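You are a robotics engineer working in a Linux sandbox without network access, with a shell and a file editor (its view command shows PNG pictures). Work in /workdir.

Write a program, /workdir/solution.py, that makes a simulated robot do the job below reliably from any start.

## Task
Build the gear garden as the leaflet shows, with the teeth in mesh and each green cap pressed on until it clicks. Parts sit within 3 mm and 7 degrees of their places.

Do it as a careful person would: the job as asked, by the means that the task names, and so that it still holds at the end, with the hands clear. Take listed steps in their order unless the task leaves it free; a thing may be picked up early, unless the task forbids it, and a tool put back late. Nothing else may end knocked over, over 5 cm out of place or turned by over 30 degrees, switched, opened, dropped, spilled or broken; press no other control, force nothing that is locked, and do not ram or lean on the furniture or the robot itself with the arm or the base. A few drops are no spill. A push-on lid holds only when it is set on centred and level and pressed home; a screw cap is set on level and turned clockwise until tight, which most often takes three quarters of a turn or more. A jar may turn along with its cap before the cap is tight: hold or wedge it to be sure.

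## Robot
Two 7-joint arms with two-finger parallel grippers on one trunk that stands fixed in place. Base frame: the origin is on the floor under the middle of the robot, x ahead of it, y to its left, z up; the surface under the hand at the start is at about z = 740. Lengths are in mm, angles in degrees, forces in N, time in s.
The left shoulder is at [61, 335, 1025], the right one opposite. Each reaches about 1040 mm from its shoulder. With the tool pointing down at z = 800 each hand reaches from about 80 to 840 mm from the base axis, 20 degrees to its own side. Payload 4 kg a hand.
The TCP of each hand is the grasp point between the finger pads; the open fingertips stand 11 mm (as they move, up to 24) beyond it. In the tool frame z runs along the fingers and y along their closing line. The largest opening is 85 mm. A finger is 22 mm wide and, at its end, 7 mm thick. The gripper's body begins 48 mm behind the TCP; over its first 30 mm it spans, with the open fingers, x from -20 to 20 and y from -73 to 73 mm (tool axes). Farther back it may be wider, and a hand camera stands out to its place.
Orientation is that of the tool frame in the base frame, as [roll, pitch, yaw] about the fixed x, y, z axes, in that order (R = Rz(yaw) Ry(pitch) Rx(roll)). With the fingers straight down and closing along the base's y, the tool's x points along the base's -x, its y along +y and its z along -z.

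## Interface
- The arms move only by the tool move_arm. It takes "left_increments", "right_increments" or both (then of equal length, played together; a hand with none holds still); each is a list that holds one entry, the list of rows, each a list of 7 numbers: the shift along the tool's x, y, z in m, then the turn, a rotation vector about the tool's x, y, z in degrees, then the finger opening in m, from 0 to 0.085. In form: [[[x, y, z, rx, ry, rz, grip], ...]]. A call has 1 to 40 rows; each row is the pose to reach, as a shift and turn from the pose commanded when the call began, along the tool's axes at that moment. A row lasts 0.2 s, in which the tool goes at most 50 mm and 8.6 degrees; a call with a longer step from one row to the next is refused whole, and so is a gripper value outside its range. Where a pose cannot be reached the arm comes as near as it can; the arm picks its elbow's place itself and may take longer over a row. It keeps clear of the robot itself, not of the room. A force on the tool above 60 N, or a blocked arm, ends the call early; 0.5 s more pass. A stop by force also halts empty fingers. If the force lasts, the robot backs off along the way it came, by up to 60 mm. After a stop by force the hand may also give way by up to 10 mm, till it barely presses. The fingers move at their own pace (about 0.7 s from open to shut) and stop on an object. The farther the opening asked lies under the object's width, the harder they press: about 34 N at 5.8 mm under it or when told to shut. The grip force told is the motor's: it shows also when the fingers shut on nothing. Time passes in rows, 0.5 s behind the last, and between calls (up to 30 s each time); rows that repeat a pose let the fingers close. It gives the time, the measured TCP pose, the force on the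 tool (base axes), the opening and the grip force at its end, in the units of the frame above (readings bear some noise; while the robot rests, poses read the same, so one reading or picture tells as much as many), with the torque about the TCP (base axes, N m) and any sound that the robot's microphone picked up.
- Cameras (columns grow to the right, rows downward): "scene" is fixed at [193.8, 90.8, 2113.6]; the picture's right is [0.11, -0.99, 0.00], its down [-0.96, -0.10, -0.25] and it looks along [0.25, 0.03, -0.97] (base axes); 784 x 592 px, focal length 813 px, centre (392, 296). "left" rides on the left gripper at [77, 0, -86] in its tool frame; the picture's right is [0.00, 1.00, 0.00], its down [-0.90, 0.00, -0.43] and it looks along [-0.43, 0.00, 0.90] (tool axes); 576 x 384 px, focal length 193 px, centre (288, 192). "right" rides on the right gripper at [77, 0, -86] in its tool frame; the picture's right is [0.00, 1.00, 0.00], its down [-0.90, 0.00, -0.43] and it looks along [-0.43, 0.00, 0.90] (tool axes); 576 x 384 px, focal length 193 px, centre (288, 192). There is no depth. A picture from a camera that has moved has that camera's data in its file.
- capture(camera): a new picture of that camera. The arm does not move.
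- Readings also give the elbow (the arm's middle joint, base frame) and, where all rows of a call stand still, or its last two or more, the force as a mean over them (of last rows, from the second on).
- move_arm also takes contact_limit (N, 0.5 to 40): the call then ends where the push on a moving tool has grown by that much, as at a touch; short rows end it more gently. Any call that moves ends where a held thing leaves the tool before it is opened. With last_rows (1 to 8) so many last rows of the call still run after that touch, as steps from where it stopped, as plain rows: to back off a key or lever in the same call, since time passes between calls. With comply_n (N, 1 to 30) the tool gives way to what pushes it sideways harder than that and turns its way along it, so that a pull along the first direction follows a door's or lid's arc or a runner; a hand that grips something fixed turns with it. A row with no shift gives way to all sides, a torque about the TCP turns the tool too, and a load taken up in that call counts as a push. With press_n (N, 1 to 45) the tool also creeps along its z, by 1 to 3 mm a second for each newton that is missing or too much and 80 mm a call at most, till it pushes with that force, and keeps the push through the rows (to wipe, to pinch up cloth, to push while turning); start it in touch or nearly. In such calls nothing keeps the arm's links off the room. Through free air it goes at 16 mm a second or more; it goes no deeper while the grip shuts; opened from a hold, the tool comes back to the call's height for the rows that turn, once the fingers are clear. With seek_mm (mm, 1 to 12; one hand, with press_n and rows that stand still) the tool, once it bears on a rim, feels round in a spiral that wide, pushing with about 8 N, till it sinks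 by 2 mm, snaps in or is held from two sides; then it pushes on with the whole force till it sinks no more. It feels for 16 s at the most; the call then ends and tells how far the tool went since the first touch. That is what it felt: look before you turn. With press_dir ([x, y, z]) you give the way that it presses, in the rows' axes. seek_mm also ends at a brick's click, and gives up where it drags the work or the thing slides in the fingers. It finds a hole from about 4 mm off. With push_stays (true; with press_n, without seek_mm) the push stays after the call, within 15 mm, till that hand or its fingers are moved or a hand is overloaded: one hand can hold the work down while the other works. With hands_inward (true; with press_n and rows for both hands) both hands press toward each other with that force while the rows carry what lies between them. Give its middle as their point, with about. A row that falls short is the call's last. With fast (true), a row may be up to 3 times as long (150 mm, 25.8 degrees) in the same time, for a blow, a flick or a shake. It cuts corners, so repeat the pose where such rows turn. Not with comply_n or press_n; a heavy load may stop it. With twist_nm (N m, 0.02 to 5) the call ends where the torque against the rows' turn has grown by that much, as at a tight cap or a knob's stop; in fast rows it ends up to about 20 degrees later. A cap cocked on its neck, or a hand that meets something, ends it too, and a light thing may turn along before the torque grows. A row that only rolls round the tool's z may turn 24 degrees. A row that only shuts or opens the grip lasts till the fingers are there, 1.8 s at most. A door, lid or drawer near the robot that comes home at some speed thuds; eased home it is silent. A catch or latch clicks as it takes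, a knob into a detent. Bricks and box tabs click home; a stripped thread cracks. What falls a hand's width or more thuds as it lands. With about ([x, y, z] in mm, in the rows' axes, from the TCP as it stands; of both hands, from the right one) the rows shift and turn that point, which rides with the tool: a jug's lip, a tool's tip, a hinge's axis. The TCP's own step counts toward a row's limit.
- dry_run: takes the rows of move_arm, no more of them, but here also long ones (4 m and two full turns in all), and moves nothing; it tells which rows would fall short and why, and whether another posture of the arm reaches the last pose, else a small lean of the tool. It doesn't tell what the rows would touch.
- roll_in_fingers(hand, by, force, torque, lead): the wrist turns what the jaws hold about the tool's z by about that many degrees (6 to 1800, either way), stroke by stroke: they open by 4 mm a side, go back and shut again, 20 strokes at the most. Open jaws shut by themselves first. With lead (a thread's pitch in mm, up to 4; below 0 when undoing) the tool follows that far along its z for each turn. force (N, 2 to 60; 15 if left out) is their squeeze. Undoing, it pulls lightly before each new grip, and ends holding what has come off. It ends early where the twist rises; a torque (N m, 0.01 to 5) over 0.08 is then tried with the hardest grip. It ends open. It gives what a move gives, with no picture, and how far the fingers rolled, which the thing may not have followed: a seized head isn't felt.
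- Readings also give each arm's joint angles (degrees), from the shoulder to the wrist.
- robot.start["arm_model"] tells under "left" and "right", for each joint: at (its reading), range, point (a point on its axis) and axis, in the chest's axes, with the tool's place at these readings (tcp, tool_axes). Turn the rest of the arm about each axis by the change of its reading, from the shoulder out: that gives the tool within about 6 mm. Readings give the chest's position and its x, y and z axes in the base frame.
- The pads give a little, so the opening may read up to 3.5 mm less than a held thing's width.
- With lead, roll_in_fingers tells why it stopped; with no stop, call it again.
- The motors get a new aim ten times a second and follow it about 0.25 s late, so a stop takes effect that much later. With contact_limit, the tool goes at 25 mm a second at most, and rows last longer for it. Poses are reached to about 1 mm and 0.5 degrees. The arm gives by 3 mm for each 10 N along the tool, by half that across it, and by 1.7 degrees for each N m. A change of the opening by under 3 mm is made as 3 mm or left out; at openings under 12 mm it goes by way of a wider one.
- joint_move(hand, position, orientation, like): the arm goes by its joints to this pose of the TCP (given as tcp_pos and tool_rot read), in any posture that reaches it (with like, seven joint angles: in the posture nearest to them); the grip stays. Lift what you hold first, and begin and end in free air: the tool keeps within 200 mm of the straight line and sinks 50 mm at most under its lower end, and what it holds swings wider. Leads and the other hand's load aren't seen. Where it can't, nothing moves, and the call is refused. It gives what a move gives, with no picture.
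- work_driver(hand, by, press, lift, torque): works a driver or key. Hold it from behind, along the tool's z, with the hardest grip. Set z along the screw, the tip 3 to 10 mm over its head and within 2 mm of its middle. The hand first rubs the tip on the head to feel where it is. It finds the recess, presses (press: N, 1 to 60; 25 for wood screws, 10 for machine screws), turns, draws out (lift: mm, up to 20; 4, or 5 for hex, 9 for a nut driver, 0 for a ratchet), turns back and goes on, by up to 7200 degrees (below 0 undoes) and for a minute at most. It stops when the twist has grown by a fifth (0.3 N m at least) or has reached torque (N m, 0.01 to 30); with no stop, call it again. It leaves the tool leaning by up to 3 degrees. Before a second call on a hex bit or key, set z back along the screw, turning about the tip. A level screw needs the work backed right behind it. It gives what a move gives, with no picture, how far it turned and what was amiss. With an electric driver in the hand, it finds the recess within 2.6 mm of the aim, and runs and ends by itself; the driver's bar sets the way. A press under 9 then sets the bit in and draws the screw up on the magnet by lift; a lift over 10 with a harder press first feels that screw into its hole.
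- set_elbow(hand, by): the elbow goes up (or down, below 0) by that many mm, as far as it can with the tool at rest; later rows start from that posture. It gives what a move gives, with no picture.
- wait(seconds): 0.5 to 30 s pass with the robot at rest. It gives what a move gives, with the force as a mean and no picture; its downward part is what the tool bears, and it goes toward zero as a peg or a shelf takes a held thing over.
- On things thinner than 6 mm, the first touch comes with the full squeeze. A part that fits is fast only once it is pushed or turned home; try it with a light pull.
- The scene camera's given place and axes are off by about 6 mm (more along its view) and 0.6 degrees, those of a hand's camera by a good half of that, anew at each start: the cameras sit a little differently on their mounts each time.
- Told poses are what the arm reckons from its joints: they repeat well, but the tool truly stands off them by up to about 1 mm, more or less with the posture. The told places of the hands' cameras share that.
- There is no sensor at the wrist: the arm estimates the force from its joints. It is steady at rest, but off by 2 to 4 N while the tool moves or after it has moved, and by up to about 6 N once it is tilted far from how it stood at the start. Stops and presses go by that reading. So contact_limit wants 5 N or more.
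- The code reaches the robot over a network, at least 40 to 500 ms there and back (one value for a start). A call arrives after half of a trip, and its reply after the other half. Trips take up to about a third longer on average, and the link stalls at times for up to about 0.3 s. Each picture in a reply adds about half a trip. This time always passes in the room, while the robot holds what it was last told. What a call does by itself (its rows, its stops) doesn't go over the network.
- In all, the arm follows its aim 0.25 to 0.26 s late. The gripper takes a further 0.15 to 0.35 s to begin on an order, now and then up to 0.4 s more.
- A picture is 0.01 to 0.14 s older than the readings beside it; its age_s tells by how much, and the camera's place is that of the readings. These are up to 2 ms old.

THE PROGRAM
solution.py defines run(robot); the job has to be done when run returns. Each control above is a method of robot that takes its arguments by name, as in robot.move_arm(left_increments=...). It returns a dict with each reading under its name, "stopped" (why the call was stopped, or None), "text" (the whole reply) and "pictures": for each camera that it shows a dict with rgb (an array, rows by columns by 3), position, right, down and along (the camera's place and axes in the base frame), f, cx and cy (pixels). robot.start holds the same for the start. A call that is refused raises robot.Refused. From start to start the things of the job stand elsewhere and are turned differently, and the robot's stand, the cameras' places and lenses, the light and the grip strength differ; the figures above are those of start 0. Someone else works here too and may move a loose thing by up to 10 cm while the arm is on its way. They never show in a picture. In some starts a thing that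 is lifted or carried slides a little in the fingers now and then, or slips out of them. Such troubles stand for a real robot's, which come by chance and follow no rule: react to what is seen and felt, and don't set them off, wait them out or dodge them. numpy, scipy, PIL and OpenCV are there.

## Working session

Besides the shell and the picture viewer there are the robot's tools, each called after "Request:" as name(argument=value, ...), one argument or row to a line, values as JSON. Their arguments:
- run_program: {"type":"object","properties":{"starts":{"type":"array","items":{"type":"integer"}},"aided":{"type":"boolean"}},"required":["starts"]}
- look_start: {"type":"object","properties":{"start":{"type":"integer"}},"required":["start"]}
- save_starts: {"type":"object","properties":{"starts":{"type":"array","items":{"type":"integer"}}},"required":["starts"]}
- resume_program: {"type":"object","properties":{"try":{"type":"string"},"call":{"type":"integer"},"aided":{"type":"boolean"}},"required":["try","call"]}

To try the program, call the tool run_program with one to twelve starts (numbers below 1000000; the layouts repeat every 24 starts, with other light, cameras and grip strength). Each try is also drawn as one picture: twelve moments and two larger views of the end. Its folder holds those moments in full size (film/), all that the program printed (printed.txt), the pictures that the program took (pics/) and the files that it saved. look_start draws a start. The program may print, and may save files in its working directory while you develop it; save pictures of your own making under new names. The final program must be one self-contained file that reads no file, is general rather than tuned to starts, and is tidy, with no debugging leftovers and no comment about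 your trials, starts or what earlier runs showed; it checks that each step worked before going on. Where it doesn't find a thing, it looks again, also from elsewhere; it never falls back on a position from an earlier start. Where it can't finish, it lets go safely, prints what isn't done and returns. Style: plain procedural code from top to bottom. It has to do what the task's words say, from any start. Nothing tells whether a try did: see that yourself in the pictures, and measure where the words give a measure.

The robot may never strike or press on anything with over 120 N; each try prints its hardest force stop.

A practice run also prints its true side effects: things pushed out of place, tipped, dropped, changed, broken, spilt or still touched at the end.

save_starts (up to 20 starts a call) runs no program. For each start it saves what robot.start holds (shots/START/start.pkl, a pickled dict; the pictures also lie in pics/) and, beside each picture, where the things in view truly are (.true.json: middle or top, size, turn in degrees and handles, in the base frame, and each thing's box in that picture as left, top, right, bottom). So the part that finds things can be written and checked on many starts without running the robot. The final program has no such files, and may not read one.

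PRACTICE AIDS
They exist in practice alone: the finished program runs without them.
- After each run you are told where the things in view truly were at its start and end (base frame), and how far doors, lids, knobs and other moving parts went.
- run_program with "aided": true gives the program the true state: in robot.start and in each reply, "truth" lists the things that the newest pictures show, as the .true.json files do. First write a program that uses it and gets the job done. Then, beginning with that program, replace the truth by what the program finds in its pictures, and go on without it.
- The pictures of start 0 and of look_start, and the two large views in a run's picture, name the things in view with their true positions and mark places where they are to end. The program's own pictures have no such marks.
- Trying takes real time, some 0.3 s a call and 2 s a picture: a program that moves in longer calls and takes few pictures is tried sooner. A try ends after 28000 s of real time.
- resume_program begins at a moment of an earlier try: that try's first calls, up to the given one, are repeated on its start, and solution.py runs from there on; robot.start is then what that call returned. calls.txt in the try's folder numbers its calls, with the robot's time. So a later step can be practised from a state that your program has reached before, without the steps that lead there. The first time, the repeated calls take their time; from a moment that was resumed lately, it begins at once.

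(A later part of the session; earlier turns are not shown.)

Request:
run_program(
  starts=[6],
)

```text
start 6: the program ran to its end; ended at 85 s after 41 calls; force stops 0; side effects: none; picture: runs/017_start6/film.png
truly, at the start (base frame, mm): wooden axle middle [495.0, -78.0, 774.0], turned 11.0 degrees; red gear middle [596.0, 482.0, 770.0], turned -79.0 degrees; wooden axle middle [428.0, -68.0, 765.0], turned 131.0 degrees; yellow gear middle [741.0, 359.0, 761.0], turned 142.0 degrees; wooden axle middle [484.0, -145.0, 774.0], turned 163.0 degrees; blue gear middle [416.0, 462.0, 748.0], turned 57.0 degrees; wooden axle middle [736.0, 45.0, 774.0], turned -46.0 degrees; orange gear middle [453.0, 310.0, 757.0], turned 150.0 degrees; wooden axle middle [669.0, -9.0, 774.0], turned -51.0 degrees; purple gear middle [750.0, 505.0, 761.0], turned 171.0 degrees; wooden axle middle [624.0, -154.0, 774.0], turned 153.0 degrees; pink gear middle [631.0, 380.0, 761.0], turned -5.0 degrees; daisy disc middle [763.0, -95.0, 765.0], turned -90.0 degrees; axle cap middle [734.0, 102.0, 757.0], turned -86.0 degrees; axle cap middle [692.0, -155.0, 757.0], turned 46.0 degrees; axle cap middle [640.0, -56.0, 757.0], turned 128.0 degrees
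truly, at the end (base frame, mm): wooden axle middle [495.0, -78.0, 774.0], turned 11.0 degrees; red gear middle [596.0, 482.0, 770.0], turned -79.0 degrees; wooden axle middle [428.0, -68.0, 765.0], turned 131.0 degrees; yellow gear middle [741.0, 359.0, 761.0], turned 142.0 degrees; wooden axle middle [484.0, -145.0, 774.0], turned 163.0 degrees; blue gear middle [416.0, 462.0, 748.0], turned 57.0 degrees; wooden axle middle [736.0, 45.0, 774.0], turned -46.0 degrees; orange gear middle [453.0, 310.0, 757.0], turned 150.0 degrees; wooden axle middle [669.0, -9.0, 774.0], turned -51.0 degrees; purple gear middle [750.0, 505.0, 761.0], turned 171.0 degrees; wooden axle middle [624.0, -154.0, 774.0], turned 153.0 degrees; pink gear middle [631.0, 380.0, 761.0], turned -5.0 degrees; daisy disc middle [763.0, -94.0, 765.0], turned -90.0 degrees; axle cap middle [734.0, 102.0, 757.0], turned -86.0 degrees; axle cap middle [692.0, -155.0, 757.0], turned 46.0 degrees; axle cap middle [640.0, -56.0, 757.0], turned 128.0 degrees
two 46.0>46.4 0.1N | 44.5>44.4 0.0N | 43.0>43.2 0.0N | 41.5>41.1 0.1N | 40.5>40.8 0.7N | 39.5>40.8 2.5N | 38.0>40.8 16.4N | 36.0>40.8 16.3N | 33.0>40.5 25.9N
one 46.0>46.1 0.1N | 44.5>44.9 0.1N | 43.0>44.0 2.3N | 41.5>44.0 17.4N | 40.5>44.0 17.4N | 39.5>44.0 17.9N | 38.0>44.0 21.3N
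```

```bash
cd /workdir && ls && wc -l src/*.py dev/trace.py && cat mk.sh && cat src/a_head.py src/b_motion.py
```

```text
dev
mk.sh
pics
runs
shots
solution.py
src
start0
  144 src/a_head.py
  173 src/b_motion.py
   78 src/c_camera.py
  107 src/d_board.py
  146 src/e_shapes.py
   72 src/f_fit.py
  220 src/g_find.py
  249 src/h_plan.py
  267 src/i_look.py
  282 src/j_work.py
   71 dev/trace.py
 1809 total
#!/bin/sh
cd /workdir; cat src/*.py $1 > solution.py; python -m py_compile solution.py && rm -rf __pycache__
"""Builds the gear garden: six axles, six gears in mesh, the daisy and six caps.

Lengths are in mm and angles in degrees. A pose is a pair (position, rotation matrix).
A part's own frame has its origin in the middle of its foot and z along its axis.
"""
from functools import cache

import cv2
import numpy as np
from scipy import ndimage
from scipy.optimize import least_squares
from scipy.spatial.transform import Rotation

HANDS = ("left", "right")
UP = np.array([0.0, 0.0, 1.0])

# The robot.
UPPER_ARM, FOREARM, WRIST_TO_TCP = 420.7, 314.5, 309.0
CAMERA_AT = np.array([77.0, 0.0, -86.0])
CAMERA_AXES = np.array([[0.0, -0.9027, -0.4303], [1.0, 0.0, 0.0], [0.0, -0.4303, 0.9027]])
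TOOL_DOWN = np.diag([-1.0, 1.0, -1.0])
# Three edges of an open finger's pad that the hand camera sees against the background (tool axes).
PAD_EDGES = np.array([[[9.3, 43.8, 10], [9.3, 47.5, 10]], [[8, 42.36, 10], [-6, 42.36, 10]],
                      [[-10.5, 42.63, 5], [-10.5, 42.63, -20]]])
# A finger as three blocks: half width, thickness, and from how far behind its tip to how far.
FINGER_BLOCKS = ((11, 8, 0, 10), (12, 13, 10, 24), (14, 18, 24, 37))
# Corners of the boxes round the gripper's body, its base, the camera and the wrist (tool axes).
HAND_BOXES = (((-20, -73, -78), (20, 73, -48)), ((-38, -38, -130), (38, 38, -78)), ((-50, -30, -130), (70, 30, -90)),
              ((68, -16, -124), (104, 16, -79)), ((-48, -45, -165), (70, 45, -130)), ((-48, -48, -300), (48, 48, -165)))

# The kit. Holes are given from the board's middle; x runs from the grass to the sky.
BOARD_SIZE, GRASS_LENGTH = (160.0, 280.0), 272.0
BOARD_HEIGHT, MAT_HEIGHT, RACK_HEIGHT = 22.0, 9.0, 21.0
HOLES = np.array([[-10.0, 103.05], [28.95, 70.1], [13.1, 26.9], [42.65, -8.3], [21.15, -54.45], [-5.1, -103.75]])
HOLE_RADIUS = 4.0
LEAFLET_HEIGHT = 260.0
GEAR_ON_HOLE = ("red", "yellow", "blue", "orange", "purple", "pink")
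TEETH = dict(red=12, yellow=8, blue=10, orange=8, purple=12, pink=10, daisy=8)
MODULE, GEAR_BODY, HUB_RADIUS, BORE_RADIUS = 5.0, 12.0, 12.0, 6.0
TOOTH_FLANK = np.array([[-6.0, 2.9], [-3.0, 3.45], [0.0, 3.2], [2.0, 2.4], [4.0, 1.3]])
KNOB_AT, KNOB_RADIUS, KNOB_TOP = 20.0, 4.5, 42.0
PETAL_AT, PETAL_RADIUS = 15.2, 7.45
PEG_LENGTH, COLLAR_TOP, SHAFT_TOP = 13.0, 17.0, 42.0
HEIGHT = dict(axle=50.0, cap=17.0, daisy=8.0, red=24.0, yellow=24.0, blue=16.0, orange=24.0, purple=24.0, pink=24.0)
# Radius and height along the outside of the turned parts, from the middle of the foot to the middle of the top.
PROFILE = dict(
    axle=np.array([[0, 0], [3.2, 0], [3.9, 0.8], [3.9, PEG_LENGTH], [10, PEG_LENGTH], [10, COLLAR_TOP],
                   [5.9, COLLAR_TOP], [5.9, 40.5], [4.5, SHAFT_TOP], [3, SHAFT_TOP], [3, 49], [2, 50], [0, 50]]),
    cap=np.array([[0, 0], [10, 0], [10, 13], [9.3, 15], [7.5, 16.2], [0, 17]]))
PAINT = dict(axle=(180, 145, 110), cap=(80, 150, 102), daisy=(232, 236, 240), red=(190, 72, 70), yellow=(218, 183, 65),
             blue=(67, 117, 197), orange=(243, 149, 76), purple=(113, 81, 166), pink=(233, 157, 192), mat=(85, 90, 102))
BUILDING_ORDER = ("axle",) * 6 + ("blue", "yellow", "red", "orange", "purple", "pink", "daisy") + ("cap",) * 6
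SEAT_LEVEL = dict(axle=-PEG_LENGTH, daisy=20.0, cap=30.5, **dict.fromkeys(GEAR_ON_HOLE, 4.0))
# How a part is held: its width there, the opening to ask for, and the stretch of its axis that the pads may cover.
# The gears with a tall hub are brittle and are held just within their width.
HOLD = dict(dict.fromkeys(GEAR_ON_HOLE, (24.0, 22.5, 13.5, 24.0)), blue=(56.0, 53.5, 2.5, 12.0),
            daisy=(43.0, 41.5, 0.0, 8.0), axle=(11.8, 0.0, 19.5, 41.0), cap=(20.0, 0.0, 3.0, 13.5))
MOST_LEAN = dict(dict.fromkeys(TEETH, 45.0), axle=72.0, cap=56.0)
LYING_TILT = dict(axle=100.0, cap=90.0)
# The share of a part's outline that the pictures have to show for it to count as seen.
ENOUGH = dict(dict.fromkeys(GEAR_ON_HOLE, 0.35), daisy=0.45, cap=0.45, axle=0.35)
# How far over its seat a part stops at the least when it misses.
LEAST_MISS = dict(dict.fromkeys(GEAR_ON_HOLE, 10.0), axle=PEG_LENGTH, daisy=8.0, cap=6.5)
# What to try after a miss: shifts along and across the finger pads or, on a neighbour's teeth, turns in teeth.
SHIFTS = ((1.5, 0), (-1.5, 0), (0.75, 1.3), (-0.75, -1.3), (0.75, -1.3), (-0.75, 1.3), (3, 0), (-3, 0),
          (2.25, 1.3), (-2.25, -1.3), (2.25, -1.3), (-2.25, 1.3), (0, 2.6), (0, -2.6))
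TOOTH_TURNS = (0.22, -0.22, 0.44, -0.44)
TOUCH = 5.5
PRESSING_FORCES = (10.0, 16.0, 22.0, 28.0, 34.0, 40.0, 45.0)
NAMES = dict({name: name + " gear" for name in GEAR_ON_HOLE}, axle="axle", cap="cap", daisy="daisy")

# Camera side, lean and camera height for the pictures that set a hand camera right.
CALIBRATION_POSES = ((0, 10, 190), (65, 0, 165), (125, 0, 165), (60, 25, 175), (0, -15, 150), (-60, 25, 175),
                     (-65, 0, 165), (-125, 0, 165))
TABLE_HEIGHT, TRAVEL_HEIGHT, WORK_AREA_HALF_WIDTH = 740.0, 88.0, 480.0
MAP_CORNER, MAP_SIZE = np.array([100.0, -700.0]), (1000, 1600)

state = {}


class Trouble(Exception):
    """A step went wrong; the hands have to be freed and the scene looked at again."""


# ---------------------------------------------------------------- geometry

def unit(v):
    v = np.asarray(v, float)
    return v / np.maximum(np.linalg.norm(v, axis=-1, keepdims=True), 1e-9)


def turn(vector):
    return Rotation.from_rotvec(np.asarray(vector, float), degrees=True).as_matrix()


def turn_vector(matrix):
    return Rotation.from_matrix(matrix).as_rotvec(degrees=True)


def wrap(angle, period=360.0):
    return (angle + period / 2) % period - period / 2


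def heading(v):
    return float(np.degrees(np.arctan2(v[1], v[0])))


def level(angle):
    return np.array([np.cos(np.radians(angle)), np.sin(np.radians(angle)), 0.0])


def angle_between(a, b):
    return float(np.degrees(np.arccos(np.clip(np.dot(unit(a), unit(b)), -1, 1))))


def swing(a, b):
    """The shortest rotation vector that takes direction a to direction b."""
    axis = np.cross(a, b)
    if np.linalg.norm(axis) < 1e-9:
        axis = np.cross(a, [0.36, 0.48, 0.8])
    return unit(axis) * angle_between(a, b)


def compose(a, b):
    return a[0] + a[1] @ b[0], a[1] @ b[1]


def invert(a):
    return -a[1].T @ a[0], a[1].T


def raised(pose, by):
    return pose[0] + by * UP, pose[1]


def tool_axes(side, lean=0.0):
    """Tool axes with the camera towards that heading; a positive lean lifts the camera."""
    return turn(UP * (side - 180)) @ turn([0, lean, 0]) @ TOOL_DOWN


def camera_side(axes):
    return heading(np.cross(UP, axes[:, 1]))


# ---------------------------------------------------------------- arms

def tip_depth(gap):
    """How far the fingertips stand beyond the TCP at that opening."""
    return float(np.interp(gap, [0, 12, 24, 40, 55, 70, 85], [24.2, 24.5, 24.2, 22.8, 20.0, 16.2, 11.1]))


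def measured(hand):
    reply = state["reply"]
    return (np.array(reply[hand + "_tcp_pos"], float),
            Rotation.from_euler("xyz", reply[hand + "_tool_rot"], degrees=True).as_matrix())


def gap_of(hand):
    return float(state["reply"][hand + "_finger_gap"])


def force_on(hand):
    return np.array(state["reply"][hand + "_force"], float)


def begin(robot):
    state.clear()
    state.update(robot=robot, reply=robot.start, parts=[], lost_at=[], blocks=[], busy="left", heard="")
    for hand in HANDS:
        chest = np.array(robot.start["chest position"], float)
        state[hand] = dict(aim=measured(hand), trust=1, grip=85.0, mount=np.zeros(6), shunned=[], load=None,
                           shoulder=chest + robot.start["arm_model"][hand]["point"][1],
                           side=1.0 if hand == "left" else -1.0)


def posture(hand, poses):
    """Reach, wrist bend and wrist twist that the arm needs for one pose or many, with its elbow up."""
    x, y, z = np.moveaxis(poses[1], -1, 0)
    line = poses[0] - WRIST_TO_TCP * z - state[hand]["shoulder"]
    reach = np.linalg.norm(line, axis=-1)
    along = unit(line)
    span = np.clip(reach, 200.0, UPPER_ARM + FOREARM - 1)[..., None]
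    ahead = (UPPER_ARM ** 2 - FOREARM ** 2 + span ** 2) / (2 * span)
    elbow = ahead * along + np.sqrt(UPPER_ARM ** 2 - ahead ** 2) * unit(UP - along[..., 2:] * along)
    forearm = unit(span * along - elbow)
    across, aside, ahead = (np.sum(forearm * axis, -1) for axis in (x, y, z))
    return reach, np.degrees(np.arccos(np.clip(ahead, -1, 1))), np.degrees(np.arctan2(-aside, across))


def strain(hand, poses):
    """Zero for an easy pose, above one for a pose that the arm should not be asked for."""
    reach, bend, twist = posture(hand, poses)
    return np.max([0 * reach, (reach - 690) / 32, (400 - reach) / 90, (bend - 95) / 17, (45 - bend) / 28,
                   (abs(twist) - 110) / 40], 0)


def path_between(hand, start, twist, goal, step, turn_step):
    """Poses along a straight line; the tool turns the way round that the wrist allows."""
    tilts, yaws = [], []
    for pose in (start, goal):
        tilts.append(swing(-UP, pose[1][:, 2]))
        yaws.append(heading((turn(-tilts[-1]) @ pose[1])[:, 0]))
    shoulder = state[hand]["shoulder"]
    sweep = wrap(heading(goal[0] - shoulder) - heading(start[0] - shoulder))
    yaw = wrap(yaws[1] - yaws[0])
    if abs(yaw) > 25:
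        expected = twist - posture(hand, goal)[2] + sweep
        yaw = expected + wrap(yaw - expected)
    tilt = tilts[1] - tilts[0]
    count = int(np.ceil(max(1e-3, np.linalg.norm(goal[0] - start[0]) / step,
                            np.hypot(np.linalg.norm(tilt), yaw) / turn_step)))
    poses = [(start[0] + t * (goal[0] - start[0]),
              turn(tilts[0] + t * tilt) @ turn(UP * (yaws[0] + t * yaw - 180)) @ TOOL_DOWN)
             for t in np.arange(1, count + 1) / count]
    return poses, twist + sweep - yaw


def path_through(hand, goals, step, turn_step):
    start = state[hand]["aim"]
    twist = state[hand]["side"] * state["reply"][hand + "_joint angles"][6]
    poses = []
    for goal in goals:
        leg, twist = path_between(hand, start, twist, goal, step, turn_step)
        poses += leg
        start = goal
    return poses


def rows_for(hand, poses):
    """The poses as rows of move_arm; a turn goes on past half a circle instead of jumping back."""
    origin, axes = state[hand]["aim"]
    rows, before = [], np.zeros(3)
    for position, turned in poses:
        vector = turn_vector(axes.T @ turned)
        before = min(vector, vector - 360 * unit(vector), key=lambda option: np.linalg.norm(option - before))
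        rows.append([float(v) for v in (*(axes.T @ (position - origin) / 1000), *before, state[hand]["grip"] / 1000)])
    return [rows]


def send(hand, poses, free, **options):
    """One call of move_arm, keeping track of the pose that the arm is aiming at."""
    arm = state[hand]
    reply = state["robot"].move_arm(**{hand + "_increments": rows_for(hand, poses)}, **options)
    state["reply"] = reply
    state["heard"] += " ".join(line for line in reply["text"].splitlines() if line.startswith("heard"))
    aim, now = poses[-1], measured(hand)
    if reply["stopped"] or "press_n" in options or "comply_n" in options:
        arm["aim"], arm["trust"] = now, 0
    elif free and (arm["trust"] == 0 or np.linalg.norm(now[0] - aim[0]) < 2.5):
        arm["trust"] = min(arm["trust"] + 1, 3)
        share = 1 / arm["trust"]
        arm["aim"] = aim[0] + share * (now[0] - aim[0]), turn(share * turn_vector(now[1] @ aim[1].T)) @ aim[1]
    else:
        arm["aim"] = aim
    return reply


def move(hand, *goals, grip=None, step=45.0, turn_step=8.0):
    """Moves through free air and checks that the hand has arrived."""
    if grip is not None:
        state[hand]["grip"] = float(np.clip(grip, 0, 85))
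    poses = path_through(hand, goals, step, turn_step) + [goals[-1]]
    for first in range(0, len(poses), 40):
        reply = send(hand, poses[first:first + 40], first + 40 >= len(poses))
        if reply["stopped"]:
            raise Trouble("the %s hand was stopped: %s" % (hand, reply["stopped"]))
    for _ in range(2):
        if np.linalg.norm(measured(hand)[0] - goals[-1][0]) < 2:
            return
        send(hand, path_through(hand, goals[-1:], step, turn_step) + [goals[-1]], True)
    if np.linalg.norm(measured(hand)[0] - goals[-1][0]) > 3:
        raise Trouble("the %s hand fell short of its goal" % hand)


def can_follow(hand, poses):
    """Asks the robot whether the arm could go through these poses."""
    poses = poses[::-int(np.ceil(len(poses) / 40))][::-1]
    try:
        reply = state["robot"].dry_run(**{hand + "_increments": rows_for(hand, poses)})
    except state["robot"].Refused:
        return False
    return hand + " hand would fall short" not in reply


def lower(hand, pose, step=2.5, by_way_of=()):
    """Goes to a pose unless the hand touches something first. Gives how far above the pose it ended."""
    poses = path_through(hand, [*by_way_of, pose], step, 4.0) + [pose]
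    for first in range(0, len(poses), 40):
        if send(hand, poses[first:first + 40], False, contact_limit=TOUCH)["stopped"]:
            break
    return measured(hand)[0][2] - pose[0][2]


def set_grip(hand, gap):
    state[hand]["grip"] = float(np.clip(gap, 0, 85))
    return send(hand, [state[hand]["aim"]] * 3, False)


def rest_pose(hand):
    shoulder, side = state[hand]["shoulder"], state[hand]["side"]
    return shoulder + [400, 70 * side + 50, -25], tool_axes(0)


def reset_posture(hand):
    """Takes an empty hand to its resting pose by the joints, so that the elbow ends up on top."""
    position, axes = rest_pose(hand)
    angles = Rotation.from_matrix(axes).as_euler("xyz", degrees=True)
    try:
        state["reply"] = state["robot"].joint_move(
            hand=hand, position=[float(v) for v in position], orientation=[float(v) for v in angles],
            like=[0.0, 10.0, 0.0, 110.0, 0.0, 60.0, 0.0])
    except state["robot"].Refused:
        return False
    state[hand].update(aim=measured(hand), trust=1)
    return not state["reply"]["stopped"]
```

```bash
cd /workdir && cat src/h_plan.py
```

```text
# ---------------------------------------------------------------- choosing how to move a part

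def box_points(low, high, pitch):
    ticks = [np.linspace(a, b, int(np.ceil((b - a) / pitch)) + 1) for a, b in zip(low, high)]
    points = np.stack(np.meshgrid(*ticks), -1).reshape(-1, 3)
    return points[np.any((points == low) | (points == high), 1)]


@cache
def hand_points(closed, opened):
    """Points on the fingers as they sweep between two openings and, wider apart, on the rest of the hand."""
    tip, half = tip_depth(closed), opened / 2
    finger = np.concatenate([box_points((-width, closed / 2, tip - back), (width, half + thickness, tip - front), 2.5)
                             for width, thickness, front, back in FINGER_BLOCKS])
    links = [((-20, -min(half + thickness, 73), tip - back), (20, min(half + thickness, 73), tip - front))
             for thickness, front, back in ((28, 37, 46), (38, 46, 72))]
    body = np.concatenate([box_points(low, high, 8.0) for low, high in (*links, *HAND_BOXES)])
    return np.concatenate([finger, finger * [1, -1, 1]]), body


def widened(heights, by):
    shape = cv2.MORPH_ELLIPSE if by < 10 else cv2.MORPH_RECT
    return cv2.dilate(heights, cv2.getStructuringElement(shape, (2 * by + 1, 2 * by + 1)))


def room_without(parts):
    """For the fingers and for the rest of the hand: levels to stay above, each with the cost of going under it."""
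    heights = height_map(without=parts)
    return ([(widened(heights, by) + over, cost) for by, over, cost in ((1, 0.8, np.inf), (3, 0.8, 2), (5, 2.5, 0.6))],
            [(widened(heights, by) + over, cost) for by, over, cost in ((8, 3, np.inf), (10, 8, 1), (14, 14, 0.6))])


def crowding(pose, closed, opened, room):
    total = 0.0
    for points, levels in zip(hand_points(closed, opened), room):
        points = pose[0] + points @ pose[1].T
        points = points[points[:, 2] < state["table"] + LEAFLET_HEIGHT]
        cells = map_cells(points)
        for heights, cost in levels[::-1]:
            if np.all(points[:, 2] > heights[cells]):
                break
            total += cost
        if total == np.inf:
            break
    return total


@cache
def grasps(kind):
    """Ways to hold a part, the cheapest first: cost, angle to its axis, tool pose in its frame, width between the pads."""
    width, _, low, high = HOLD[kind]
    limit = dict(axle=100, cap=180, blue=10).get(kind, 30)
    axis = np.arange(low + 0.25, high, 0.5)[:, None] * UP
    found = []
    for pitch in range(-limit, limit + 1, 5):
        axes, corner = tool_axes(0, pitch), 11 * abs(np.sin(np.radians(pitch)))
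        if abs(pitch) < 90 or kind == "axle":
            levels = np.arange(low + corner - (2 * corner / 11 if kind == "daisy" else 0), high + 1, 0.5)
        else:
            levels = np.arange(0.0, HEIGHT[kind] + 0.1 - (corner + 3) * (abs(pitch) > 95), 0.5)
        for aside in np.arange(-7.5, 7.6, 1.5) if kind in PROFILE else (0.0,):
            tips = levels[:, None] * UP + [aside, 0, 0]
            on_pad = (axis - tips[:, None]) @ axes
            grip = np.clip(np.minimum(11 - abs(on_pad[..., 0]), -on_pad[..., 2]) / 3, 0, 1).sum(1) / 2
            if len(grip) and grip.max() > (5.5 if kind == "axle" else 3.4):
                tip = tips[grip > grip.max() - 0.01].mean(0)
                cost = abs(pitch) / (40 if kind in PROFILE else 15) + 12 / grip.max() + abs(aside) / 12
                found.append((cost, abs(pitch), (tip - tip_depth(width) * axes[:, 2], axes), width))
                if kind == "axle" and abs(pitch) > 85:
                    found += [(cost + shift / 4, abs(pitch), raised(found[-1][2], shift), width) for shift in (6, 12)]
    if kind == "cap":
        for side, depth, aside in np.stack(np.meshgrid((90, -90), (7, 5), (0, 3, -3, 6, -6)), -1).reshape(-1, 3):
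            axes = turn([side, 0, 0]) @ TOOL_DOWN
            middle = UP * HEIGHT[kind] / 2 + axes @ [aside, 0, depth - tip_depth(HEIGHT[kind])]
            found.append((7 + abs(aside) / 6 - depth / 4, 90, (middle, axes), HEIGHT[kind]))
    return sorted(found, key=lambda grasp: grasp[0])


def spins(angles):
    return Rotation.from_euler("z", np.reshape(angles, (-1, 1)), degrees=True).as_matrix()


@cache
def grasp_spins(kind):
    """The turns about its axis from which a part may be taken: across two teeth, beside the knob, or any."""
    if kind in ("blue", "daisy"):
        return spins(90 + (np.arange(TEETH[kind]) + 0.5) * 360 / TEETH[kind])
    return spins(np.add.outer([0, 180], np.arange(-20, 21, 10)) if kind == "red" else np.arange(0, 360, 10))


def squared_up(kind, pose):
    """A turned part's pose with its y axis level; the spin about its own axis means nothing."""
    if kind not in PROFILE:
        return pose
    return pose[0], turn(UP * heading(pose[1][:, 2])) @ turn([0, tilt_of(pose), 0])


def pose_costs(hand, poses, lift):
    """How awkward it is for the arm to come down to each of these poses from that much higher."""
    effort = np.maximum(strain(hand, poses), strain(hand, raised(poses, lift)))
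    lean = np.degrees(np.arccos(np.clip(-poses[1][:, 2, 2], -1, 1)))
    roll = np.degrees(np.arcsin(np.clip(abs(poses[1][:, 2, 1]), 0, 1)))
    change = np.sqrt(np.maximum(3 - np.sum(poses[1] * state[hand]["aim"][1], (1, 2)), 0))
    costs = 2.5 * effort ** 2 + lean / 50 + roll / 5 + abs(posture(hand, poses)[2]) / 400 + change / 6
    for position, axes in state[hand]["shunned"]:
        costs += 4 * ((np.linalg.norm(poses[0] - position, axis=1) < 30) & (np.sum(poses[1] * axes, (1, 2)) > 2.8))
    return np.where((effort < 1) & (lean < 72) & (roll < 17), costs, np.inf)


def best_pose(hand, kind, targets, turns, grasp, width, room, limit=np.inf):
    """The cheapest tool pose that holds a part at one of the targets, turned about its axis in one of the ways.

    Gives its cost, the pose, the opening that clears the part and the target's number; or None."""
    axes = np.concatenate([target[1] @ turns for target in targets])
    poses = compose((np.repeat([target[0] for target in targets], len(turns), 0), axes), grasp)
    bottom = min(min(target[0][2], centre_of(kind, target)[2] - 10) for target in targets)
    costs = pose_costs(hand, poses, state["table"] + TRAVEL_HEIGHT - bottom)
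    best = None
    for i in np.argsort(costs):
        pose = poses[0][i], poses[1][i]
        for play, most_roll, extra in ((5.0, 0.3, 0.0), (3.2, 0.15, 1.0), (1.8, 0.05, 3.0)):
            if costs[i] + extra < limit and abs(pose[1][2, 1]) < most_roll:
                cost = costs[i] + extra + crowding(pose, width, width + 2 * play, room)
                if cost < limit:
                    best, limit = dict(cost=cost, pose=pose, opening=width + 2 * play, target=i // len(turns)), cost
    return best


def best_place(hand, kind, goal, grasp, width, room, limit=np.inf):
    """A goal has poses, which are given in the board's frame, and the turns that a part may have in them."""
    targets = [compose(state[hand]["board"], pose) for pose in goal["poses"]]
    return best_pose(hand, kind, targets, goal["turns"], grasp, width, room, limit)


def best_plan(kind, pose, goal, room, picks, limit=np.inf):
    """The best hand and grasp for taking a part from its pose to the goal, or None. `picks` remembers the grasps tried."""
    pose, best = squared_up(kind, pose), None
    tilt, tilt_after = tilt_of(pose), tilt_of(goal["poses"][0])
    for hand in HANDS:
        for number, (cost, pitch, grasp, width) in enumerate(grasps(kind)):
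            cost += 0.4 * (hand != state["busy"])
            if cost >= limit:
                break
            if abs(pitch - tilt) > MOST_LEAN[kind] or abs(pitch - tilt_after) > MOST_LEAN[kind]:
                continue
            if (hand, number) not in picks:
                picks[hand, number] = best_pose(hand, kind, [pose], grasp_spins(kind), grasp, width, room)
            pick = picks[hand, number]
            if pick and cost + pick["cost"] < limit:
                held = compose(invert(pose), pick["pose"])
                place = best_place(hand, kind, goal, held, width, room, limit - cost - pick["cost"])
                if place:
                    limit = cost + pick["cost"] + place["cost"]
                    best = dict(cost=limit, hand=hand, goal=goal, width=width, grasp=held, pick=pick, place=place)
    return best


def seated(kind):
    return [part for part in state["parts"] if part["kind"] == kind and part["hole"] is not None]


def meshing_yaw(kind):
    """The turn on the board at which a gear's teeth fall between those of its neighbour; None for the first gear."""
    hole = GEAR_ON_HOLE.index(kind)
    for other in (part for name in GEAR_ON_HOLE for part in seated(name) if abs(part["hole"] - hole) == 1):
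        line = heading(HOLES[hole] - HOLES[other["hole"]])
        phase = wrap(heading(state["board"][1].T @ other["pose"][1][:, 0]) - line, 360 / TEETH[other["kind"]])
        return line + 180 + (180 - phase * TEETH[other["kind"]]) / TEETH[kind]
    return None


def seat_pose(kind, hole, yaw=0.0):
    return np.array([*HOLES[hole], SEAT_LEVEL[kind]]), turn(UP * yaw)


def seat_goal(kind):
    """The places on the board that are still open to this kind of part."""
    holes = range(len(HOLES)) if kind in PROFILE else [GEAR_ON_HOLE.index("blue" if kind == "daisy" else kind)]
    holes = [hole for hole in holes if all(part["hole"] != hole for part in seated(kind))]
    yaw = meshing_yaw(kind) if kind in GEAR_ON_HOLE else None
    return dict(holes=holes, poses=[seat_pose(kind, hole, yaw or 0.0) for hole in holes],
                turns=spins(np.arange(0, 360, 10 if yaw is None else 360 / TEETH[kind])))


def free_spots(part):
    """Level places on the mat or the table with the most room round them."""
    heights = height_map(without=[part])
    table, middle = state["table"], state["board"][0]
    ground = height_map(with_parts=False)
    taken = (heights > ground + 1) | (ground > table + MAT_HEIGHT + 1)
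    free = cv2.distanceTransform((~taken).astype(np.uint8), cv2.DIST_L2, 5)
    radius = np.linalg.norm(surface(part["kind"])[:, :2], axis=1).max() + 22
    even = widened(ground, int(radius)) + widened(-ground, int(radius)) < 1
    points = grid_points(middle[:2] - [215, 400], middle[:2] + [150, 400], 0, 5.0).reshape(-1, 3)
    points[:, 2] = ground[map_cells(points)]
    points = points[even[map_cells(points)] & (free[map_cells(points)] > radius)]
    merit = np.minimum(free[map_cells(points)], 95) - np.linalg.norm(points - part["pose"][0], axis=1) / 15
    spots = []
    for point in points[np.argsort(-merit)]:
        if len(spots) < 5 and all(np.linalg.norm(point - spot) > 70 for spot in spots):
            spots.append(point)
    return spots


def spot_goal(kind, spots, tilt, yaws=(0,)):
    """Ways to set a part down on the free spots, on its foot or on its side."""
    poses = []
    for spot in spots:
        for yaw in yaws:
            axes = turn(UP * yaw) @ turn([0, tilt, 0])
            rest = -np.min((surface(kind) - UP * HEIGHT[kind] / 2) @ axes[2])
            poses.append(compose(invert(state["board"]), pose_about(kind, spot + UP * rest, axes)))
    return dict(holes=None, poses=poses, turns=spins(np.arange(0, 360, 180 if tilt else 10)))


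def plan_by_stages(part, room, picks):
    """A plan that sets the part down on a free spot, so that it can be taken better from there."""
    kind, spots = part["kind"], free_spots(part)
    if not spots:
        return None
    standing = spot_goal(kind, spots, 0)
    plan = best_plan(kind, part["pose"], standing, room, picks)
    if kind not in PROFILE or plan and (tilt_of(part["pose"]) < 30 or kind == "cap" and plan["cost"] < 13):
        return plan
    onward, plans = seat_goal(kind) if kind == "axle" else standing, []
    for spot in spots:
        for yaw in range(0, 360, 30):
            lying = spot_goal(kind, [spot], LYING_TILT[kind], [yaw])
            first = best_plan(kind, part["pose"], lying, room, picks)
            then = first and best_plan(kind, compose(state["board"], lying["poses"][0]), onward, room, {}, 12)
            if then:
                plans.append((first["cost"] + then["cost"], first))
        if plans:
            return min(plans, key=lambda entry: entry[0])[1]
    return plan


def plan_for(part, nudging=False):
    """How to bring a part to its seat or, failing a good way to do that, a stage nearer to it.

    With nudging, the fingers may push aside the loose axles and caps next to it."""
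    kind, picks, direct = part["kind"], {}, None
    beside = [other for other in state["parts"] if nudging and other["kind"] in PROFILE and other["hole"] is None
              and np.linalg.norm(centre_of(other["kind"], other["pose"]) - centre_of(kind, part["pose"])) < 50]
    room = room_without([part] + beside)
    if kind != "cap" or tilt_of(part["pose"]) < 30:
        direct = best_plan(kind, part["pose"], seat_goal(kind), room, picks)
    plan = direct if direct and direct["cost"] < 13 else plan_by_stages(part, room, picks) or direct
    return plan and dict(plan, part=part, nudging=nudging)
```

```bash
cd /workdir && cat src/i_look.py
```

```text
# ---------------------------------------------------------------- getting about

def load_points(hand, pose):
    """Points on the hand's load if the hand were in that pose."""
    load = state[hand]["load"]
    position, axes = compose(pose, invert(load["grasp"]))
    return position + surface(load["part"]["kind"])[::11] @ axes.T


def aloft(hand, pose):
    """The pose, lifted if need be so that the hand and its load pass over all the parts."""
    lowest = pose[0][2] + min(np.min(points @ pose[1][2]) for points in hand_points(0.0, 85.0))
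    if state[hand]["load"]:
        lowest = min(lowest, load_points(hand, pose)[:, 2].min())
    return raised(pose, max(0.0, state["table"] + TRAVEL_HEIGHT - lowest))


def is_clear(pose):
    """Whether a hand in this pose keeps off the tall things."""
    points = pose[0] + hand_points(0.0, 85.0)[1] @ pose[1].T
    return "tall" not in state or bool(np.all(points[:, 2] > state["tall"][map_cells(points)]))


def eased(hand, pose, most_twist):
    """An upright pose near the given one that is easy for the arm."""
    shoulder = state[hand]["shoulder"]
    outward = heading(pose[0] - shoulder)
    position = shoulder + level(outward) * np.clip(np.linalg.norm((pose[0] - shoulder)[:2]), 430, 560)
    side = outward - np.clip(posture(hand, pose)[2], -most_twist, most_twist)
    return aloft(hand, (position + UP * (pose[0][2] - shoulder[2]), tool_axes(side)))


def ways_between(hand, start, goal):
    """Ways from one pose to another over the parts and clear of the leaflet, the most direct first."""
    start, goal = aloft(hand, start), aloft(hand, goal)
    most = max(1.0, strain(hand, start) + 0.1, strain(hand, goal) + 0.1)
    for stops in ([], [eased(hand, goal, 120)], [eased(hand, start, 120), eased(hand, goal, 120)],
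                  [eased(hand, start, 0), eased(hand, goal, 0)]):
        way = [start]
        for stop in stops + [goal]:
            leg = path_between(hand, way[-1], posture(hand, way[-1])[2], stop, 40.0, 7.5)[0]
            way += [aloft(hand, pose) for pose in leg]
        if all(strain(hand, pose) < most and is_clear(pose) for pose in way[1:]):
            yield way


def rise(hand):
    pose = aloft(hand, state[hand]["aim"])
    if pose[0][2] > state[hand]["aim"][0][2] + 1:
        move(hand, raised(state[hand]["aim"], min(15.0, pose[0][2] - state[hand]["aim"][0][2])), pose, step=20.0)


def travel(hand, goal, grip=None):
    """Takes the hand to the pose or, if that is low, to travelling height above it."""
    if state["busy"] != hand:
        park(state["busy"])
        state["busy"] = hand
    rise(hand)
    for way in ways_between(hand, state[hand]["aim"], goal):
        if len(way) < 6 or can_follow(hand, way):
            return move(hand, *way[1:], grip=grip)
    raise Trouble("the %s hand has no way to its goal" % hand)


def park(hand):
    """Takes an empty hand out of the way and straightens out its arm."""
    rise(hand)
    for way in ways_between(hand, state[hand]["aim"], rest_pose(hand)):
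        if can_follow(hand, way):
            move(hand, *way[1:], grip=85.0)
            break
    else:
        move(hand, raised(eased(hand, state[hand]["aim"], 175), 120))
    reset_posture(hand)


# ---------------------------------------------------------------- looking

def view_from(hand, pose):
    travel(hand, pose, grip=None if state[hand]["load"] else 85.0)
    state[hand]["last_view"] = take_view(hand)
    return state[hand]["last_view"]


def survey_pose(hand, place, height=215.0):
    """A pose that has the camera over a place, leaning outwards as far as the reach calls for; or None."""
    outward = heading(place - state[hand]["shoulder"])
    far = place[0] > state["board"][0][0] + 100
    for back in range(0, 160, 20):
        for lean in range(25 if far else 10, 45, 5):
            pose = aloft(hand, camera_pose([*(place - back * level(outward))[:2], state["table"]], outward, lean, height))
            if strain(hand, pose) < 0.8 and is_clear(pose):
                return pose
    return None


def survey(places):
    """Pictures from over these places, each by the hand on that side."""
    views = []
    for hand in sorted(HANDS, key=lambda hand: hand != state["busy"]):
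        for place in places:
            pose = (place[1] > state["board"][0][1] - 130) == (hand == "left") and survey_pose(hand, place)
            if pose:
                views.append(view_from(hand, pose))
    return views


def table_places(shift=0.0):
    """Places all over the work area, in an order that makes a short tour."""
    rows = (410, 290, 170, 50, -70, -190, -300, -410)
    return [state["board"][0] + [x - shift, y + shift * np.sign(y), 0]
            for i, y in enumerate(rows) for x in (-145, -5, 135)[::1 if i % 2 else -1]]


def viewpoints(hand, target, axes):
    """Poses with these tool axes from which the camera sees a place, each with the way from the place to the camera."""
    ahead, load = level(camera_side(axes)), state[hand]["load"]
    ring, options = target + circle(12 if load else 30, 0, 12), []
    for x, y in grid_points((-100, -60), (61, 61), 0, 20.0).reshape(-1, 3)[:, :2]:
        pose = aloft(hand, (target + x * ahead + y * np.cross(UP, ahead), axes))
        view = place_camera(dict(state[hand]["last_view"], tool=pose, gap=gap_of(hand) if load else 85.0), state[hand]["mount"])
        if in_sight(view, ring).all() and strain(hand, pose) < 0.97 and is_clear(pose):
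            if not load or np.linalg.norm(project(view, load_points(hand, pose))[:, None] - project(view, ring), axis=-1).min() > 6:
                options.append((pose, view["at"] - target))
    return options


def look_poses(hand, target, axes):
    """Two poses with these tool axes that show a place well and from different sides; or None."""
    options = viewpoints(hand, target, axes)
    pairs = [(min(angle_between(a[1], b[1]), 36) - (np.linalg.norm(a[1]) + np.linalg.norm(b[1])) / 5, a[0], b[0])
             for i, a in enumerate(options) for b in options[:i] if angle_between(a[1], b[1]) > 17]
    if not pairs:
        return None
    return sorted(max(pairs, key=lambda pair: pair[0])[1:], key=lambda pose: np.linalg.norm(pose[0] - state[hand]["aim"][0]))


def look(hand, target, axes):
    """Two close pictures of a place, if possible with the tool turned as it will be for the work there."""
    outward = heading(target - state[hand]["shoulder"])
    for turned in (axes, *(tool_axes(outward, lean) for lean in (0, 15, 30, 45))):
        poses = look_poses(hand, target, turned)
        if poses:
            return [view_from(hand, pose) for pose in poses]
    raise Trouble("the %s hand cannot get a look" % hand)


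# ---------------------------------------------------------------- keeping track of the parts

def middle_of(part):
    return centre_of(part["kind"], part["pose"])


def is_known(part):
    return any(part is other for other in state["parts"])


def forget(part):
    state["lost_at"].append(middle_of(part))
    state["parts"] = [other for other in state["parts"] if other is not part]


def missing(kind):
    return BUILDING_ORDER.count(kind) - sum(part["kind"] == kind for part in state["parts"])


def find_parts(views):
    """Adds the missing parts that these pictures show to the known ones."""
    eyes = np.array([view["at"] for view in views])
    ground = height_map(with_parts=False)
    for kind in filter(missing, (*GEAR_ON_HOLE, "daisy", "cap", "axle")):
        big = [part for part in state["parts"] if part["kind"] in TEETH and part["hole"] is None]
        places = [place for place in seeds(views, kind, eyes.min(0) - 140, eyes.max(0) + 140)
                  if ground[map_cells(place)] < state["table"] + 50
                  and all(np.linalg.norm((place - middle_of(part))[:2]) > MODULE * TEETH[part["kind"]] / 2 for part in big)]
        places = places[:6 + 5 * missing(kind)]
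        while places and missing(kind):
            heights = height_map()
            taken = [middle_of(part) for part in state["parts"] if part["kind"] == kind]
            fits = [(*part_near(kind, place, views, ground, heights, taken), place) for place in places]
            places = []
            for support, pose, place in sorted(fits, key=lambda fit: -fit[0]):
                if support > ENOUGH[kind] and missing(kind):
                    places.append(place)
                    if all(np.linalg.norm(centre_of(kind, pose) - other) > 12 for other in taken):
                        state["parts"].append(dict(kind=kind, pose=pose, hole=None, support=support, clicked=False))
                        taken.append(centre_of(kind, pose))


def refit(part, views):
    """Brings a part's pose up to date; tells whether the pictures bear it out."""
    kind, heights = part["kind"], height_map(without=[part])
    pose, support = refine(kind, part["pose"], views, heights)
    support *= min(1.0, 0.4 + paint_share(kind, pose, views, heights))
    if support > ENOUGH[kind]:
        part.update(pose=pose, support=support)
    return support > ENOUGH[kind]


def review(part, views):
    """Checks a part and the loose ones round it against new pictures, and finds those that have moved a little."""
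    for other in [part] + [other for other in state["parts"] if other is not part and other["hole"] is None]:
        ring = middle_of(other) + circle(15, 0, 16)
        in_view = np.linalg.norm(middle_of(other) - middle_of(part)) < 100 and all(in_sight(view, ring).all() for view in views)
        if (other is part or in_view) and not refit(other, views):
            forget(other)
    if state["lost_at"]:
        find_parts(views)


def take_stock():
    """Looks for whatever is missing: round the places where it was lost, then all over the table."""
    near = [[place + [x, y, 0] for x, y in ((0, 0), (70, -70), (-70, -70), (-70, 70), (70, 70))] for place in state["lost_at"][-3:]]
    for places in near + [table_places(shift) for shift in (0, 50)]:
        views = survey(places) if any(map(missing, BUILDING_ORDER)) else []
        if views:
            find_parts(views)
    state["lost_at"] = []


def locate_board():
    for y in (120, 330, -60, 480):
        board = find_board(view_from("left", camera_pose([620, y, state["table"]], 0, 15, 400)), state["board"][0][2])
        if board:
            return board
    raise Trouble("the board was not found")


def calibration_views(hand, board):
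    """Pictures of the board's holes from many sides."""
    target = hole_places(board)[slice(1, 5) if hand == "left" else slice(4, 6)].mean(0)
    outward, views = heading(target - state[hand]["shoulder"]), []
    for side, lean, height in CALIBRATION_POSES:
        poses = [camera_pose(target - back * level(outward), outward + side, lean, height, height * np.tan(np.radians(18 - lean)))
                 for back in range(0, 200, 10)]
        poses = [pose for pose in poses if posture(hand, aloft(hand, pose))[0] < 700]
        views += [view_from(hand, pose) for pose in poses[:1]]
    return views


def get_bearings():
    """Finds the board, sets both hand cameras right by its holes, and finds everything else."""
    state.update(table=TABLE_HEIGHT, board=(np.array([0, 0, TABLE_HEIGHT + MAT_HEIGHT + BOARD_HEIGHT]), np.eye(3)))
    for hand in HANDS:
        reset_posture(hand)
    board, views = locate_board(), []
    views.append(state["left"]["last_view"])
    for hand in HANDS:
        for _ in range(2):
            if calibrate(hand, calibration_views(hand, board), board):
                break
        else:
            raise Trouble("the %s camera could not be set right by the board" % hand)
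        board = state["left"]["board"]
        state.update(board=board, table=board[0][2] - MAT_HEIGHT - BOARD_HEIGHT)
        if hand == "left":
            place_camera(views[0], state[hand]["mount"])
            views += survey([place for place in table_places() if place[1] > board[0][1] - 130])
    views += survey([place for place in table_places() if place[1] <= board[0][1] - 130])
    find_blocks(views)
    state["tall"] = widened(height_map(with_parts=False), 20)
    find_parts(views[1:])
    for part in [part for part in state["parts"] if part["support"] < ENOUGH[part["kind"]] + 0.1]:
        hand = "left" if middle_of(part)[1] > board[0][1] - 130 else "right"
        if is_known(part):
            review(part, look(hand, middle_of(part), tool_axes(0)))
    take_stock()
```

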